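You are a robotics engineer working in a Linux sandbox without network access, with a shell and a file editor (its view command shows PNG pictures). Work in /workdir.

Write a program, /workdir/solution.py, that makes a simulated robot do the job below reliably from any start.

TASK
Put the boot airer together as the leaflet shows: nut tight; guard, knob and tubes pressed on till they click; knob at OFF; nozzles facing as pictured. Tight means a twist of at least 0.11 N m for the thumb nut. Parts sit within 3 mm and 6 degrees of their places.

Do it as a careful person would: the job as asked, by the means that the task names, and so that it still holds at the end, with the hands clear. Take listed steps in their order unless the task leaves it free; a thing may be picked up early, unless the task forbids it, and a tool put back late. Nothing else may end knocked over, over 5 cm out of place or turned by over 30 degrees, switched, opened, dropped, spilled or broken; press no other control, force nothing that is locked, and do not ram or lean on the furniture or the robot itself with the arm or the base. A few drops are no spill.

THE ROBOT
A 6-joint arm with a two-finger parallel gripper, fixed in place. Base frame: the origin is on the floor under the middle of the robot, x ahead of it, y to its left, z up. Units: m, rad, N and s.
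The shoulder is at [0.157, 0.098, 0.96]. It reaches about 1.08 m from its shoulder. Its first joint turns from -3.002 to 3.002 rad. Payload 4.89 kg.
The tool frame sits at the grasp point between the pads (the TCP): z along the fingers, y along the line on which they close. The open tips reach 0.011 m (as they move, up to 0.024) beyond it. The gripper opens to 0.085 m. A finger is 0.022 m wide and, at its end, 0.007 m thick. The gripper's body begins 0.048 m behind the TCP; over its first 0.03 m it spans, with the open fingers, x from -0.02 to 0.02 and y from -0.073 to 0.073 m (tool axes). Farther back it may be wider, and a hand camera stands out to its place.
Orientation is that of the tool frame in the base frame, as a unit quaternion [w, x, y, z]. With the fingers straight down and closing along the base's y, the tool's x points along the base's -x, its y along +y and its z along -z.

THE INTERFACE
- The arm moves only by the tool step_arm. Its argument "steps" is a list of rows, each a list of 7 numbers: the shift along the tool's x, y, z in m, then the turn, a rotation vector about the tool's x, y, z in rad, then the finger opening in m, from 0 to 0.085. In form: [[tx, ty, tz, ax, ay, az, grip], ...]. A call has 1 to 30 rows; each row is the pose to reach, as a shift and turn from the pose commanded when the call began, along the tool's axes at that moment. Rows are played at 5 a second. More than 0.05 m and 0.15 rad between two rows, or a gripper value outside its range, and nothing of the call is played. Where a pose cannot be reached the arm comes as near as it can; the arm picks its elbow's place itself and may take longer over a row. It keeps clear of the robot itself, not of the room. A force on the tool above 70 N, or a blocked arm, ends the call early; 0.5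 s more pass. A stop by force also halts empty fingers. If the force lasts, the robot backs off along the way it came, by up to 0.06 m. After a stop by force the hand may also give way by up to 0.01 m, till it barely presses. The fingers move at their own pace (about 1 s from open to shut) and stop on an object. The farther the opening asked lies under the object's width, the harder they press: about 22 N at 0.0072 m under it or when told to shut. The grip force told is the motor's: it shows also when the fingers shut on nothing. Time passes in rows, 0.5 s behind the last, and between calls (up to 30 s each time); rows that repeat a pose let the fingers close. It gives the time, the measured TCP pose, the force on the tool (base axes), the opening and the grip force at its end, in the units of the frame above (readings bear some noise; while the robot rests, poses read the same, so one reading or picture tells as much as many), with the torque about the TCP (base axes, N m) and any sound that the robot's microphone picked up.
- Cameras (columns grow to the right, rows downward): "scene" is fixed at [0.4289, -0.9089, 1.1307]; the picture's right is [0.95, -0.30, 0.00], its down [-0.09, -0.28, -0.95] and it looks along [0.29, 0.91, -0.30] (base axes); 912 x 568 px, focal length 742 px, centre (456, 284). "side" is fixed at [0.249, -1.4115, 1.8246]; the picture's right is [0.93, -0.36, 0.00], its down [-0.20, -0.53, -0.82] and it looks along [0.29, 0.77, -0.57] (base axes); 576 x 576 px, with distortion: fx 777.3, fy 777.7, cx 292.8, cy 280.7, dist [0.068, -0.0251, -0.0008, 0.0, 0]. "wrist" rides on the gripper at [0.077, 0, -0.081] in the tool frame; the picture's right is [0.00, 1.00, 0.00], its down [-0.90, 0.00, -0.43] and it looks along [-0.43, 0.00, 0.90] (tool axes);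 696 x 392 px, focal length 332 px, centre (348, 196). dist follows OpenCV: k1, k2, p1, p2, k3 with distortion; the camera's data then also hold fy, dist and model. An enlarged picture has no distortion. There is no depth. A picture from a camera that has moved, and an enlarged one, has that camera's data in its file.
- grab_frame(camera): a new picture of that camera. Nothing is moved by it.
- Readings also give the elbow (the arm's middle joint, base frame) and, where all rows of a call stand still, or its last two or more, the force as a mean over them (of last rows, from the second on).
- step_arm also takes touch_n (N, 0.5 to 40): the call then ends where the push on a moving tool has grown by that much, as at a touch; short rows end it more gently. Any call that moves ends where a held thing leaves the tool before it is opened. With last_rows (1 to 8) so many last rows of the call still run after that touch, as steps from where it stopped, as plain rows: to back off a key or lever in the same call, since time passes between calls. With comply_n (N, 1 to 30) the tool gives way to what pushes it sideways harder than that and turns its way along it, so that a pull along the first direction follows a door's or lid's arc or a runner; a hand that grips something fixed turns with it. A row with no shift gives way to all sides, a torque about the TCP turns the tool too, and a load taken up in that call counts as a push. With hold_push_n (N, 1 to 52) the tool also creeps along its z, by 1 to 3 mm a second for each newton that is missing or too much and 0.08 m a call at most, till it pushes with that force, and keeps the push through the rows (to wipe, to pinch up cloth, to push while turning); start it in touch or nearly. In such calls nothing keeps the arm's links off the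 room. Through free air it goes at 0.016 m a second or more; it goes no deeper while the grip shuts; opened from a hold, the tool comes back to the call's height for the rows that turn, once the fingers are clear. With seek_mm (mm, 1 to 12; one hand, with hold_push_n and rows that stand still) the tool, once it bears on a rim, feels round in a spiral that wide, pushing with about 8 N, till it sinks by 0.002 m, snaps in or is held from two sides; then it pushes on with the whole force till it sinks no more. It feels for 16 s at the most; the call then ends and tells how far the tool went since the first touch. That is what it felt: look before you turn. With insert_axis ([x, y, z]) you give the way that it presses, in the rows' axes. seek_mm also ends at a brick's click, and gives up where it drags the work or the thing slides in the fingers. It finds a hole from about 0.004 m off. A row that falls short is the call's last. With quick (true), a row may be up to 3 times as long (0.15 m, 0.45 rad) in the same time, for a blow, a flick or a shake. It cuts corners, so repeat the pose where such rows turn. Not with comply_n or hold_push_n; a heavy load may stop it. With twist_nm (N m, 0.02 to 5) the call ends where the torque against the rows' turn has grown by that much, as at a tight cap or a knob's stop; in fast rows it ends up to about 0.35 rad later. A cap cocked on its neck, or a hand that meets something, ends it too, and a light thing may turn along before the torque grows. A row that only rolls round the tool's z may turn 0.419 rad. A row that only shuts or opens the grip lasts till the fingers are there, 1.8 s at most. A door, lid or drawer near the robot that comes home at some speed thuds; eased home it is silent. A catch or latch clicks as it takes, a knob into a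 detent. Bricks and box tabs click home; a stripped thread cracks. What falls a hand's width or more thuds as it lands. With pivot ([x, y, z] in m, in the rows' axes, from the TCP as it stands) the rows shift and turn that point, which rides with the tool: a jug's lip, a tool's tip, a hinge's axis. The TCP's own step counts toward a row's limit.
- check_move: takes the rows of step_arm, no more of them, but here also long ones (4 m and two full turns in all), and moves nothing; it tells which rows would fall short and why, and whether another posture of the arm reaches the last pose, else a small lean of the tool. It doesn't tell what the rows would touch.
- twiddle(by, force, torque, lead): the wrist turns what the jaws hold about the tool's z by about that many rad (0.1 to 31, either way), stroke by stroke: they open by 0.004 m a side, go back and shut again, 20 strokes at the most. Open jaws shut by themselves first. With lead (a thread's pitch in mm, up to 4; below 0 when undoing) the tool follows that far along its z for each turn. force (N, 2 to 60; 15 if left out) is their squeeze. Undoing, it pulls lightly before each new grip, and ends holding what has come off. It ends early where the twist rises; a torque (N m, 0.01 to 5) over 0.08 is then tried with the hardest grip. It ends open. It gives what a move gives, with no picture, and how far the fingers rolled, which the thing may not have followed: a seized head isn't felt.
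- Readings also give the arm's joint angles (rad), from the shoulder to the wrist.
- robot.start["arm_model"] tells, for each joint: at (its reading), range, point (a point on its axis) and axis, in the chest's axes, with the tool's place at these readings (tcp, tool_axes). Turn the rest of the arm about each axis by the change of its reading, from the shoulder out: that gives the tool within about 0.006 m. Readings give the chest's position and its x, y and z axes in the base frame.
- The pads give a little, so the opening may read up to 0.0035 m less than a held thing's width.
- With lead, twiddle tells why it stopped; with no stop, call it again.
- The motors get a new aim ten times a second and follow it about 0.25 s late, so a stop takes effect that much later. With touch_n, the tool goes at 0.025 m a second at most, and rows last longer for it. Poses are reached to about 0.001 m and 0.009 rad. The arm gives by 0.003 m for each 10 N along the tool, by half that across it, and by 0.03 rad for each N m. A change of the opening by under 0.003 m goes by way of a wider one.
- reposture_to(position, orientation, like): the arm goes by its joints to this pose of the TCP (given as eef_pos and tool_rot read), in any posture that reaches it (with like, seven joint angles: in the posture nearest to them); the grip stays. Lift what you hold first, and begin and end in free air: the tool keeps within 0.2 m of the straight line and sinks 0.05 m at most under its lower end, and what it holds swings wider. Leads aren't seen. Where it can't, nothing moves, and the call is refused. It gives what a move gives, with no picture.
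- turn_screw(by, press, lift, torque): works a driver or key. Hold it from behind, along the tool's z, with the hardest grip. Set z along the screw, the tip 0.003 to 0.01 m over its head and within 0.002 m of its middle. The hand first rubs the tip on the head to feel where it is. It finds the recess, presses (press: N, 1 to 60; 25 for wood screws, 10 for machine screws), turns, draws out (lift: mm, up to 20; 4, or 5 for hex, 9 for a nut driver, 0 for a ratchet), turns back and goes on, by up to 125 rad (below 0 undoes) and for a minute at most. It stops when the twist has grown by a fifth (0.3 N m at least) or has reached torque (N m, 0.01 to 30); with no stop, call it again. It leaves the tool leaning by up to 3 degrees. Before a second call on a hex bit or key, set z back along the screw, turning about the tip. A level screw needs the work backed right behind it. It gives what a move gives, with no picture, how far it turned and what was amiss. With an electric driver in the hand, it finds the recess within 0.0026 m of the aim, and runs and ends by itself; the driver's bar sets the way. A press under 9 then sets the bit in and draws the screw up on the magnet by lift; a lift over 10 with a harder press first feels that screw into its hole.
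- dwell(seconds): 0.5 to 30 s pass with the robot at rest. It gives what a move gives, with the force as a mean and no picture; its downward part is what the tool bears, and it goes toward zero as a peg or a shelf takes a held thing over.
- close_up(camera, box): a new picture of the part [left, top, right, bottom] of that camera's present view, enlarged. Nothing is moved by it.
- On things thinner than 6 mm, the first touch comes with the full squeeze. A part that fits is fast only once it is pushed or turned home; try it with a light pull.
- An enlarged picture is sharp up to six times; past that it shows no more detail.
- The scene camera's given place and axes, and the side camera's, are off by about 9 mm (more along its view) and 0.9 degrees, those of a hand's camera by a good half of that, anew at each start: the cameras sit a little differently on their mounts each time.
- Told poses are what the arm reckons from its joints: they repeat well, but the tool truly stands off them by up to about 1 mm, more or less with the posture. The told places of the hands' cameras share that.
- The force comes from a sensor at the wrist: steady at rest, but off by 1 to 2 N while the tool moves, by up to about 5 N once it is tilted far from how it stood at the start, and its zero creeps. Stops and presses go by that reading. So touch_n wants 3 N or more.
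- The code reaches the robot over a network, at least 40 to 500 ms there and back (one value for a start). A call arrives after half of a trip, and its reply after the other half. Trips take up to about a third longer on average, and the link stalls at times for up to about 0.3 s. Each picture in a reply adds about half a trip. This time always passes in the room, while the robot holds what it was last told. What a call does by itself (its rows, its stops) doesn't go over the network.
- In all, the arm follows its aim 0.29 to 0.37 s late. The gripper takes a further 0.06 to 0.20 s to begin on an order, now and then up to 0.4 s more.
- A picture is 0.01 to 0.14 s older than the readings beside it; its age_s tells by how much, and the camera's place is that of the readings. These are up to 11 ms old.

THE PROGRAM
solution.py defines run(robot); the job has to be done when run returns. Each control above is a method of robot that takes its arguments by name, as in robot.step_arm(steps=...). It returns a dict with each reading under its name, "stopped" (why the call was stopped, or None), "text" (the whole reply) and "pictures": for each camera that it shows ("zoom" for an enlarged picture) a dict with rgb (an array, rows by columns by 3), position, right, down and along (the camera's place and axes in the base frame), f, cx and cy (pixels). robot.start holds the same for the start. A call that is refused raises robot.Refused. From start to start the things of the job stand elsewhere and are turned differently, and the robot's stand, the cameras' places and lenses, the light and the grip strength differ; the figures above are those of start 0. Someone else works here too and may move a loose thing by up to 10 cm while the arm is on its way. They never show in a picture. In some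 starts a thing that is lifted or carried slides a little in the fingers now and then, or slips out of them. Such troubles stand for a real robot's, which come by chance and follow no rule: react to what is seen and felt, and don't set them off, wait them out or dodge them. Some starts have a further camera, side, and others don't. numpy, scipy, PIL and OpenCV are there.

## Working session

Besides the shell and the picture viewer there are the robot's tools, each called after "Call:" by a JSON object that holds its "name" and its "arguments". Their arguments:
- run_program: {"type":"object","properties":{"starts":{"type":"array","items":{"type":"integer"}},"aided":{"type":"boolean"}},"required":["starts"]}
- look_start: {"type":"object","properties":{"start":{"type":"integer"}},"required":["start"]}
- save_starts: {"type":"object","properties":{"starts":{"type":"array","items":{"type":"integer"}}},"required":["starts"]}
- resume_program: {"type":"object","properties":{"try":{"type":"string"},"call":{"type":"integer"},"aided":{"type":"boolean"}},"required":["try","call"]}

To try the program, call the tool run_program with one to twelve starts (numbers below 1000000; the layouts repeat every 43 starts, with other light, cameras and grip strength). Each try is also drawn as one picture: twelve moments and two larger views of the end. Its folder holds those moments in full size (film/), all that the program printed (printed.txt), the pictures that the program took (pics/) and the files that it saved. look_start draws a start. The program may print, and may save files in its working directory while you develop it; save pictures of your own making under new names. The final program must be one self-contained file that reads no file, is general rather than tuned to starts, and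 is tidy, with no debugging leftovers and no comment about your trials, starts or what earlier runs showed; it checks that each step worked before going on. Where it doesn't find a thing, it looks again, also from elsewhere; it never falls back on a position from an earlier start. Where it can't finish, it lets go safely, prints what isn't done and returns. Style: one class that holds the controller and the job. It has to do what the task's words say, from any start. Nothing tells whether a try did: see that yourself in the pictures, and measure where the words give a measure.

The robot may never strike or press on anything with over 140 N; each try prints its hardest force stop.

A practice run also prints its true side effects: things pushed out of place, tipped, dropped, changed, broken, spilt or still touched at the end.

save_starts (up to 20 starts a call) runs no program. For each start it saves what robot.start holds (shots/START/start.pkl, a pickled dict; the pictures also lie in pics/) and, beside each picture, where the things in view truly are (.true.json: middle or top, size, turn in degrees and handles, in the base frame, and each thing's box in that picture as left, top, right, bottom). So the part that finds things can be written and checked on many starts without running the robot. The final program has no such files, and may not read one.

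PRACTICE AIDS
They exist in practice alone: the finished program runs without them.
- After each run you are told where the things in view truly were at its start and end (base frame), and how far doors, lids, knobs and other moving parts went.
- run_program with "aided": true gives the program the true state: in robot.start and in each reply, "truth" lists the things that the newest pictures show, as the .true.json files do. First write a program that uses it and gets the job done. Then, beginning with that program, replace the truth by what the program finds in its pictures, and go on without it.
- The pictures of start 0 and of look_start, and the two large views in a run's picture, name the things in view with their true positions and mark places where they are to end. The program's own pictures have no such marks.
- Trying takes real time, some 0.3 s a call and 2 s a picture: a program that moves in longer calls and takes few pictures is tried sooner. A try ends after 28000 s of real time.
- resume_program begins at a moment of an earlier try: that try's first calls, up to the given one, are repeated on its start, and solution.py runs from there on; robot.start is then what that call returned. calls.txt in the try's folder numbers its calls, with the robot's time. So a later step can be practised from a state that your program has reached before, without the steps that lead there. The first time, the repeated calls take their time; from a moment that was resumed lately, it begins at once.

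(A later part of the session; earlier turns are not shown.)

```bash
cd /workdir; wc -l dev/p*.py; cat dev/build.sh; ls runs | tail -30
```

```text
  429 dev/p1_geo.py
  415 dev/p2_see.py
  238 dev/p3_move.py
  505 dev/p4_job.py
   23 dev/phase.py
   18 dev/phase2.py
 1628 total
#!/bin/bash
cd /workdir && cat dev/p[0-9]_*.py > solution.py && python3 -m py_compile solution.py && wc -l solution.py
019_start12
019_start14
019_start17
019_start2
019_start4
019_start8
020_start1
020_start45
020_start46
020_start47
020_start5
020_start54
020_start55
020_start57
020_start58
020_start59
020_start60
020_start8
021_start43
021_start44
021_start48
021_start49
021_start50
021_start51
021_start52
021_start53
021_start56
021_start61
021_start62
021_start90
```

```bash
cd /workdir; cat dev/p1_geo.py
```

```text
"""Assembles the boot airer: finds each part with the hand camera, fits it and checks it."""
from functools import lru_cache
from itertools import product, takewhile

import cv2
import numpy as np
from scipy.optimize import least_squares
from scipy.spatial import ConvexHull
from scipy.spatial.transform import Rotation

MM = 0.001
DEG = np.pi / 180
X, Y, Z = np.eye(3)


class Record:
    """A plain bundle of named values."""

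    def __init__(self, **values):
        vars(self).update(values)


# ---------------------------------------------------------------------- poses

def shift(*xyz):
    pose = np.eye(4)
    pose[:3, 3] = np.ravel(xyz)
    return pose


def turn(rotvec):
    pose = np.eye(4)
    pose[:3, :3] = cv2.Rodrigues(np.asarray(rotvec, float))[0]
    return pose


def inv(pose):
    return np.linalg.inv(pose)


def apply(pose, points):
    return np.asarray(points) @ pose[:3, :3].T + pose[:3, 3]


def rotvec(pose):
    return Rotation.from_matrix(pose[:3, :3]).as_rotvec()


def about(point, vector):
    return shift(point) @ turn(vector) @ shift(-np.asarray(point))


def norm(vector):
    return np.linalg.norm(vector, axis=-1)


def unit(vector):
    return vector / (norm(vector)[..., None] + 1e-12)


def angle(a, b):
    return np.arctan2(norm(np.cross(a, b)), np.dot(a, b))


def swing(a, b):
    """The shortest turn that takes direction a to direction b."""
    return unit(np.cross(a, b)) * angle(a, b)


def line(start, end, step=0.045, turn_step=0.13):
    """Evenly spaced poses from just after start up to end."""
    way, spin = end[:3, 3] - start[:3, 3], rotvec(inv(start) @ end)
    count = int(max(norm(way) / step, norm(spin) / turn_step)) + 1
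    return [shift(way * t) @ start @ turn(spin * t) for t in np.arange(1, count + 1) / count]


def wrap(value, period=2 * np.pi):
    return (value + period / 2) % period - period / 2


def ramp(value, zero, one):
    return np.clip((value - zero) / (one - zero), 0, 1)


DOWN = turn(Y * np.pi)


# --------------------------------------------- convex solids (arguments in mm)

def circle(radius, z, count=48, at=(0, 0)):
    a = np.arange(count) * 2 * np.pi / count
    return np.c_[at[0] + radius * np.cos(a), at[1] + radius * np.sin(a), np.full(count, z)] * MM


def bounded(points, planes):
    return Record(points=points, planes=planes, bounds=np.array([points.min(0), points.max(0)]))


def solid(points):
    """A convex body: its corners and its largest faces."""
    hull = ConvexHull(points)
    a, b, c = points[hull.simplices].transpose(1, 0, 2)
    planes, face = np.unique(hull.equations.round(6), axis=0, return_inverse=True)
    area = np.bincount(face.ravel(), norm(np.cross(b - a, c - a)))
    return bounded(points[hull.vertices], planes[np.argsort(-area)[:50]])


def drum(*profile, at=(0, 0)):
    return solid(np.vstack([circle(radius, z, at=at) for radius, z in profile]))


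def box(xs, ys, zs, pose=np.eye(4)):
    return solid(apply(pose, np.array(list(product(xs, ys, zs))) * MM))


def slab(outline, half, rounding):
    """An (x, z) outline drawn out along y and swollen by its edge radius."""
    ball = np.vstack([circle(rounding * np.cos(a), rounding * np.sin(a), 16)
                      for a in np.linspace(-90, 90, 7) * DEG])[:, [0, 2, 1]]
    core = np.array([(x, y, z) for x, z in outline for y in (-half, half)]) * MM
    return solid((core[:, None] + ball).reshape(-1, 3))


def moved(pose, bodies):
    return [bounded(apply(pose, body.points), body.planes @ inv(pose)) for body in bodies]


def skin(bodies, step, margin):
    """Small balls (x, y, z, radius) spread over the bodies' faces."""
    points = []
    for body in bodies:
        for corners in body.points[ConvexHull(body.points).simplices]:
            n = int(norm(corners - np.roll(corners, 1, 0)).max() / (step * MM)) + 1
            points += [np.array([(i, j, n - i - j) for i in range(n + 1)
                                 for j in range(n + 1 - i)]) @ corners / n]
    points = np.vstack([body.points for body in bodies] + points)
    points = points[np.unique((points / (step * MM)).round(), axis=0, return_index=True)[1]]
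    return np.c_[points, np.full(len(points), margin * MM)]


def gap(balls, bodies, enough=0.03):
    """The least distance from the balls to the bodies, counted up to enough."""
    low, high = balls[:, :3] - balls[:, 3:], balls[:, :3] + balls[:, 3:]
    bounds = np.array([body.bounds for body in bodies])
    apart = np.maximum(bounds[:, 0] - high.max(0), low.min(0) - bounds[:, 1]).max(1)
    for i in np.flatnonzero(apart < enough):
        near = balls[np.maximum(bounds[i, 0] - high, low - bounds[i, 1]).max(1) < enough]
        if len(near):
            planes = bodies[i].planes
            distance = (near[:, :3] @ planes[:, :3].T + planes[:, 3]).max(1) - near[:, 3]
            enough = min(enough, distance.min())
    return enough


def crossing(bodies, eye, points, grow=0.0):
    """Where the sight line to each point enters each body (1 at the point, inf for a miss)."""
    planes = np.vstack([body.planes for body in bodies]).astype(np.float32)
    first = np.cumsum([0] + [len(body.planes) for body in bodies[:-1]])
    slope = (points - eye).astype(np.float32) @ planes[:, :3].T + 1e-12
    t = (grow - planes[:, :3] @ eye - planes[:, 3]).astype(np.float32) / slope
    enter = np.maximum.reduceat(np.where(slope < 0, t, 0), first, axis=1)
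    leave = np.minimum.reduceat(np.where(slope > 0, t, np.inf), first, axis=1)
    return np.where(enter < leave, enter, np.inf)


# ------- marks: rows of (point, direction toward the brighter side, face normal)

def rim(radius, z, bright, count=32):
    """A circular edge on a top face; bright is +1 if it is lighter outside, else -1."""
    return np.c_[circle(radius, z, count), bright * unit(circle(1, 0, count)), np.tile(Z, (count, 1))]


def stripe(centre, along, across, length, width, bright, count=3):
    """The outline of a printed bar on the face whose normal is along x across."""
    sides = [(along * length * u + across * s * width / 2, across * s)
             for u in np.linspace(-0.36, 0.36, count) for s in (-1, 1)]
    ends = [(along * s * length / 2, along * s) for s in (-1, 1)]
    return np.array([np.r_[(centre + spot) * MM, out * bright, np.cross(along, across)]
                     for spot, out in sides + ends])


# ---------------------------------------------------------------------- parts

RED, BLUE, ORANGE, BRASS, GREY, BLACK, WHITE = range(7)
HUES = {RED: ((-25, -15, 11, 16), 0.3), BLUE: ((185, 200, 240, 255), 0.22),
        ORANGE: ((10, 15, 26.5, 29), 0.35), BRASS: ((35, 38, 60, 75), 0.42)}
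SHADES = {GREY: (-1, 0, 0.7, 0.85), BLACK: (-1, 0, 0.36, 0.48), WHITE: (0.55, 0.7, 9, 10)}


def kind(name, colours, bodies, marks, period=0, reversible=False, lying=()):
    """A sort of part. period: the turn (degrees) after which it looks the same, 0 if round."""
    points = np.vstack([body.points for body in bodies])
    height = points[:, 2].max()
    rests = [turn(X * tilt * DEG) @ shift(0, 0, -height / 2) for tilt in (0, *lying)]
    rests = [shift(0, 0, -apply(rest, points)[:, 2].min()) @ rest for rest in rests]
    marks = np.vstack(marks)
    if reversible:
        marks = np.vstack([marks, marks * np.tile([1, -1, -1], 3) + np.eye(9)[2] * height])
    cloud = np.random.default_rng(0).uniform(points.min(0) - 0.01, points.max(0) + 0.01, (6000, 3))
    depth = np.min([(cloud @ body.planes[:, :3].T + body.planes[:, 3]).max(1) for body in bodies], 0)
    inside, outside = (cloud[np.abs(depth - middle) < 0.003][:100] for middle in (-0.003, 0.007))
    return Record(name=name, colours=colours, bodies=bodies, marks=marks, points=points,
                  inside=inside, outside=outside, skin=skin(bodies, 6, 0),
                  height=height, middle=Z * height / 2, size=norm(points - Z * height / 2).max(),
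                  period=period * DEG, reversible=reversible, rests=rests)


def nudged(kind, pose, way, spin):
    """A part's pose, shifted (mm) and turned about its middle (degrees)."""
    return shift(way * MM) @ about(apply(pose, kind.middle), spin * DEG) @ pose


def tube(name, length):
    return kind(name, [GREY], [drum((15.4, 0), (16, 0.6), (16, length - 0.6), (15.4, length))],
                [rim(13.1, length, 1, 48)], reversible=True, lying=[90])


STUB = [drum((11, 0), (12.4, 1.5), (12.4, 18)), drum((17.3, 18), (17.3, 26), (15.5, 28))]
FAN = kind("fan wheel", [BLUE],
           [drum((10, 0), (10, 18))]
           + [box((9, 23.7), (-0.7, 0.7), (-5.2, 5.2),
                  turn(Z * k * 45 * DEG) @ shift(0, 0, 6 * MM) @ turn(X * 30 * DEG))
              for k in range(8)],
           [rim(9.7, 18, -1), rim(5.5, 18, 1)], period=45)
NUT = kind("thumb nut", [BRASS], [drum((12, 0), (12, 11))],
           [rim(11.8, 11, -1), rim(5.3, 11, 1)], reversible=True, lying=[90])
GUARD = kind("fan guard", [GREY], [drum((30, 0), (30, 50))],
             [rim(26.9, 50, 1, 48)], lying=[90])
FILTER = kind("air filter", [WHITE, BLACK], [drum((25, 0), (26, 1), (26, 15), (25, 16))],
              [rim(23, 16.2, -1, 48)])
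KNOB = kind("timer knob", [BLACK], [drum((17, 0), (17, 16), (15, 18))],
            [rim(15, 18, -1), stripe((8.6, 0, 18.4), X, Y, 13.2, 3.3, -1, 9)], period=360)
SEAL = kind("seal ring", [RED], [drum((18.5, 0), (19.5, 1), (19.5, 5), (18.5, 6))],
            [rim(18.5, 6, -1), rim(14, 6, 1)], reversible=True, lying=[90, 60, -60, 30, -30])
SHORT, LONG = tube("short tube", 80), tube("long tube", 125)
COLLAR = kind("drip collar", [BLUE], [drum((27, 0), (29.3, 2), (29.4, 13)), drum((20, 0), (20, 16))],
              [rim(26.8, 13, 1), rim(20, 16, -1), rim(17.3, 16, 1)])
BOOT = kind("boot nozzle", [ORANGE],
            STUB + [slab([(12.6, 31), (12.6, 47), (11.5, 51), (8.5, 54), (4.5, 55), (-42.6, 55),
                          (-42.6, 47.5), (-40.5, 44.5), (-15.5, 31)], 12, 3)],
            [stripe((x, 0, 58.2), Y, -X, 18, 2.6, 1) for x in (-16, -23, -30, -37)],
            period=360, lying=[94, -94])
MITTEN = kind("mitten nozzle", [ORANGE],
              STUB + [slab([(s * x, z) for s in (-1, 1) for x, z in
                            [(14, 31), (21.8, 48), (22.2, 52), (20.1, 63), (18, 69.5), (13.5, 73.5),
                             (9, 75)]], 6, 3)],
              [stripe((x, s * 9.2, 55), Z, s * X, 26, 2.4, 1) for x in (-12, -4, 4, 12) for s in (-1, 1)],
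              period=180, lying=[99])
LEAFLET = kind("leaflet", [WHITE], [box((0, 3), (-210, 210), (0, 297), turn(Y * 30 * DEG))],
               [np.zeros((0, 9))], period=360)
STOCK = [(GUARD, 1), (LONG, 2), (SHORT, 2), (BOOT, 2), (MITTEN, 2), (COLLAR, 2), (FILTER, 1),
         (FAN, 1), (SEAL, 4), (KNOB, 1), (NUT, 1)]

# The heater base: x toward its back, y to its left, z up from the work board (mm).
DECK = 54
MOTOR, SPINDLE = (-40, 40), (-46, -52)
MITTEN_SPIGOTS, BOOT_SPIGOTS = [(-20, 128), (-20, -128)], [(50, 62), (50, -62)]
SPIGOTS = MITTEN_SPIGOTS + BOOT_SPIGOTS
HOLES = np.array([(*at, 78) for at in SPIGOTS]) * MM
HEATER = ([box((-90, 90), (-160, 160), (0, DECK)), drum((27, DECK), (27, 60), at=MOTOR),
           drum((4, 60), (4, 86), at=MOTOR), drum((3, DECK), (3, 66), at=SPINDLE)]
          + [drum((12.5, DECK), (12.5, 78), at=at) for at in SPIGOTS])
CASING = kind("heater base", [WHITE], [slab(list(product((-82, 82), (12, DECK - 8))), 152, 8)],
              [np.zeros((0, 9))], period=180)

# The work board that carries the base, with its stands and holders, and the bench under it.
BENCH = -10
SEAL_STANDS = [drum((16, 0), (16, 8), at=(-212, y)) for y in (-310, -235, 235, 310)]
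BOARD = ([box((-260, 110), (-450, 450), (BENCH, 0))] + SEAL_STANDS
         + [drum((19, 0), (19, 16), at=(-88, y)) for y in (-320, -235, 235, 320)]
         + [drum((12.5, 0), (12.5, 16), at=(38, y)) for y in (-310, -235, 235, 310)])
PATCHES = [(-170, y) for y in (0, 60, -60, 120, -120)] + list(product((-160, -20), (-390, 390)))
LEAFLET_STAND = [solid(np.vstack([LEAFLET.points, LEAFLET.points * [1, 1, 0]])),
                 box((0, 160), (-235, 235), (-6, -2))]
LEAFLET_ZONE = [slab([(135, 0), (330, 0), (275, 250), (330, 250)], 330, 5)]
BENCH_TOP = [box((-285, 600), (-590, 620), (-60, BENCH))]
WALL_AND_SHELF = [box((-900, 600), (620, 700), (-700, 900)), box((122, 600), (-600, 620), (592, 1200))]

# The space over the board that is searched for parts.
CELL, CORNER, GRID = 0.004, np.array([-0.31, -0.6, -0.01]), (165, 304, 35)

# Camera stops over the board: (eye, target, roll of the hand in degrees).
CALIBRATION = [(eye, (0, 0, 0.07), yaw) for eye, yaw in
               [((-0.05, 0.24, 0.36), -80), ((-0.06, -0.02, 0.40), -80), ((0.02, 0, 0.36), 0),
                ((-0.06, 0.02, 0.40), 80), ((-0.05, -0.24, 0.36), 80)]]
SURVEY = ([((-0.08, y, 0.41), (0.09, 0.95 * y, 0), 0) for y in np.linspace(-0.48, 0.48, 5)]
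          + [((-0.28, y, 0.40), (-0.13, 0.95 * y, 0), 0) for y in np.linspace(0.48, -0.48, 5)])


# ---------------------------------------------------------- the leaflet's steps

def pinch(width, height, depth, floor=2, spins=range(0, 360, 15), lean=30, aside=(0, 0), slacks=(14, 7),
          cost=0, squeeze=8, soft=False):
    """A way to hold a part (mm, degrees).

    The pads meet it at this height and the tips reach depth farther, but never under floor.
    spins: the hand's turns about the part's axis. lean: its greatest lean off that axis.
    slacks, squeeze: how much wider than the part the fingers come in, and how much narrower they shut.
    soft: the grip squashes the part.
    """
    return Record(width=width * MM, height=height, depth=depth, floor=floor, spins=spins, aside=aside,
                  leans=range(-lean, lean + 1, 10), slacks=slacks, cost=cost, squeeze=squeeze * MM, soft=soft)


BY_THE_WALL = pinch(12, 4, 2.5, 1.5, spins=range(0, 360, 30), lean=0, aside=(0, 13.2), slacks=[7.5])
BY_THE_FLANGE = pinch(34.5, 18, 8, -20, spins=[90, 270], lean=130, cost=16)
PINCHES = {
    FAN: [pinch(47, 7, 4.5, spins=range(0, 360, 45)), pinch(19.5, 16, 3.5, 12.5, lean=0, cost=6)],
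    NUT: [pinch(23.5, 7, 5, lean=20)],
    GUARD: [pinch(59.5, 38, 10, lean=130)],
    KNOB: [pinch(33.5, 10, 7, spins=np.arange(11.25, 360, 22.5), lean=40)],
    FILTER: [pinch(52, 12, 3.3, 8.7, lean=20)],
    SEAL: [BY_THE_WALL,
           *(pinch(39, 3, depth, -20, lean=90, cost=3 - depth, squeeze=13, soft=True) for depth in (3, 1.7, 0.5))],
    SHORT: [pinch(32, 64 - 16 * n, 8, lean=130, cost=1.6 * n) for n in range(3)],
    LONG: [pinch(32, 109 - 16 * n, 8, lean=130, cost=1.6 * n) for n in range(4)],
    COLLAR: [pinch(58, 8, 5.5)],
    MITTEN: [pinch(18, 60, 10, spins=[0, 180], lean=50),
             pinch(50.5, 51, 7, spins=[90, 270], lean=130, cost=4), BY_THE_FLANGE],
    BOOT: [*(pinch(30, 47, 8, spins=[90 - 90 * s], lean=50, aside=(-5 * s, 0)) for s in (1, -1)),
           *(pinch(61, 47, 7, spins=[90 * s], lean=130, aside=(0, 15 * s), cost=4) for s in (1, -1)),
           BY_THE_FLANGE]}


def step(kind, spots, seat, mouth, release=None, yaws=None, clicks=False):
    """Parts of a kind go on at the spots.

    Heights of a part's underside (mm): where it sits, where it first meets its mate, and where the
    hand lets it go. yaws: the ways that it may face (degrees), if that matters.
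    """
    return Record(kind=kind, spots=spots, seat=seat * MM, mouth=mouth * MM, hover=(max(mouth, 78) + 14) * MM,
                  release=(release or seat) * MM, yaws=yaws, clicks=clicks)


PITCH, TIGHT = 1.25 * MM, 0.16
AWKWARD = 16
HANGING = [(Z * 18.5, apply(turn(Z * a * DEG), X * 28)) for a in range(0, 360, 45)]
SPIRAL = [apply(turn(Z * 2.4 * n), -X * np.sqrt(n) * 0.65 * MM) for n in range(18)]
STEPS = [step(FAN, [MOTOR], 60, 86),
         step(NUT, [MOTOR], 78, 86, release=84),
         step(GUARD, [MOTOR], DECK, 86, clicks=True),
         step(KNOB, [SPINDLE], DECK, 66, yaws=[0], clicks=True),
         step(FILTER, [MOTOR], 97, 104),
         step(SEAL, SPIGOTS, DECK, 78, release=77.5),
         step(SHORT, MITTEN_SPIGOTS, 60, 78, clicks=True),
         step(LONG, BOOT_SPIGOTS, 60, 78, clicks=True),
         step(COLLAR, BOOT_SPIGOTS, 60, 185, release=124),
         step(MITTEN, MITTEN_SPIGOTS, 122, 140, yaws=[90, 270]),
         step(BOOT, BOOT_SPIGOTS, 167, 185, yaws=[0])]


# --------------------------------------------------------------- hand and arm

CAMERA = shift(0.077, 0, -0.0807) @ turn(Y * -25.5 * DEG) @ turn(Z * 90 * DEG)
OPEN, HOVER = 0.085, 0.045
HOME = np.array([0.5, 0.1, 1.12])


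def tip(opening):
    """How far the finger tips reach beyond the TCP."""
    return np.sqrt(0.0567 ** 2 - (opening / 2 - 0.0054) ** 2) - 0.0319


@lru_cache(maxsize=None)
def hand(opening_mm):
    """The hand's solids in the tool frame; the first four are the fingers."""
    y, z = opening_mm / 2, tip(opening_mm * MM) / MM

    def pair(half, outline):
        return [solid(np.array([(x, s * a, b) for x in (-half, half) for a, b in outline]) * MM)
                for s in (-1, 1)]

    return (pair(11, [(y, z), (y + 7, z), (y, z - 38), (y + 7, z - 38)])
            + pair(8, [(y + 7, z - 5), (y + 14, z - 10), (y + 14, z - 40), (y, z - 40)])
            + pair(14, [(y, z - 38), (y + 14, z - 36), (y + 31, z - 43), (y + 33, z - 52),
                        (68, -76), (63, -98), (10, -98), (y, z - 52)])
            + pair(20, [(y, z - 42), (y + 12, z - 42), (y + 12, z - 54), (20, -80), (6, -70)])
            + [box((-16, 16), (-30, 30), (-48, -105)), drum((39, -98), (39, -160)),
               box((-57, -30), (-20, 20), (-84, -126)), box((30, 80), (-8, 8), (-102, -128)),
               box((-14, 14), (-13, 13), (-35, -2), CAMERA)])


@lru_cache(maxsize=None)
def hand_skin(opening_mm):
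    solids = hand(opening_mm)
    return np.vstack([skin(solids[:4], 3.5, 1), skin(solids[4:9], 8, 3), skin(solids[9:], 12, 8)])


SHOULDER = np.array([0.06, 0, 0.96])
UPPER_ARM, FOREARM, SIDESTEP, WRIST_LINK, HAND_LENGTH = 0.425, 0.392, 0.134, 0.1, 0.242


def posture(pose):
    """Swing, upper arm and forearm slopes, and the hand's pitch, cant and roll; None if out of reach."""
    wrist = apply(pose, -Z * HAND_LENGTH) - SHOULDER
    if norm(wrist[:2]) < 0.27:
        return None
    heading = np.arctan2(wrist[1], wrist[0]) - np.arcsin(SIDESTEP / norm(wrist[:2]))
    back = turn(-Z * heading)
    m = back @ pose @ DOWN
    pitch, cant, roll = np.arctan2(m[0, 2], m[2, 2]), -np.arcsin(m[1, 2]), np.arctan2(m[1, 0], m[1, 1])
    out, _, up = apply(back, wrist) - apply(turn(Y * pitch), X * WRIST_LINK)
    cosine = (out ** 2 + up ** 2 - UPPER_ARM ** 2 - FOREARM ** 2) / (2 * UPPER_ARM * FOREARM)
    if not -0.92 < cosine < 0.97 or abs(cant) > 72 * DEG or abs(roll) > 2.92:
        return None
    bend = np.arccos(cosine)
    upper = np.arctan2(out, up) - np.arctan2(FOREARM * np.sin(bend), UPPER_ARM + FOREARM * cosine)
    if not -1.05 < upper + bend - pitch < 4.6:
        return None
    return np.array([heading, upper, upper + bend, pitch, cant, roll])


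def stance(angles):
    """The tool's pose at a posture, and balls that cover the forearm and wrist."""
    heading, upper, fore, pitch, cant, roll = angles
    root = shift(SHOULDER) @ turn(Z * heading)
    elbow = apply(turn(Y * upper), Z * UPPER_ARM)
    first = elbow + apply(turn(Y * fore), Z * FOREARM)
    second = first + Y * SIDESTEP
    wrist = shift(second) @ turn(Y * pitch) @ shift(X * WRIST_LINK) @ turn(X * cant) @ turn(Z * roll) @ DOWN
    chain = [(elbow, first, 14, 0.05), (first - Y * 0.02, second - Y * 0.04, 5, 0.05),
             (1.2 * second - 0.2 * wrist[:3, 3], wrist[:3, 3], 5, 0.05),
             (wrist[:3, 3], apply(wrist, Z * 0.07), 4, 0.05)]
    balls = np.vstack([np.c_[apply(root, np.linspace(a, b, n)), np.full(n, r)] for a, b, n, r in chain])
    return root @ wrist @ shift(Z * HAND_LENGTH), balls


class Setback(Exception):
    """A step did not work out; it may be tried again."""
```

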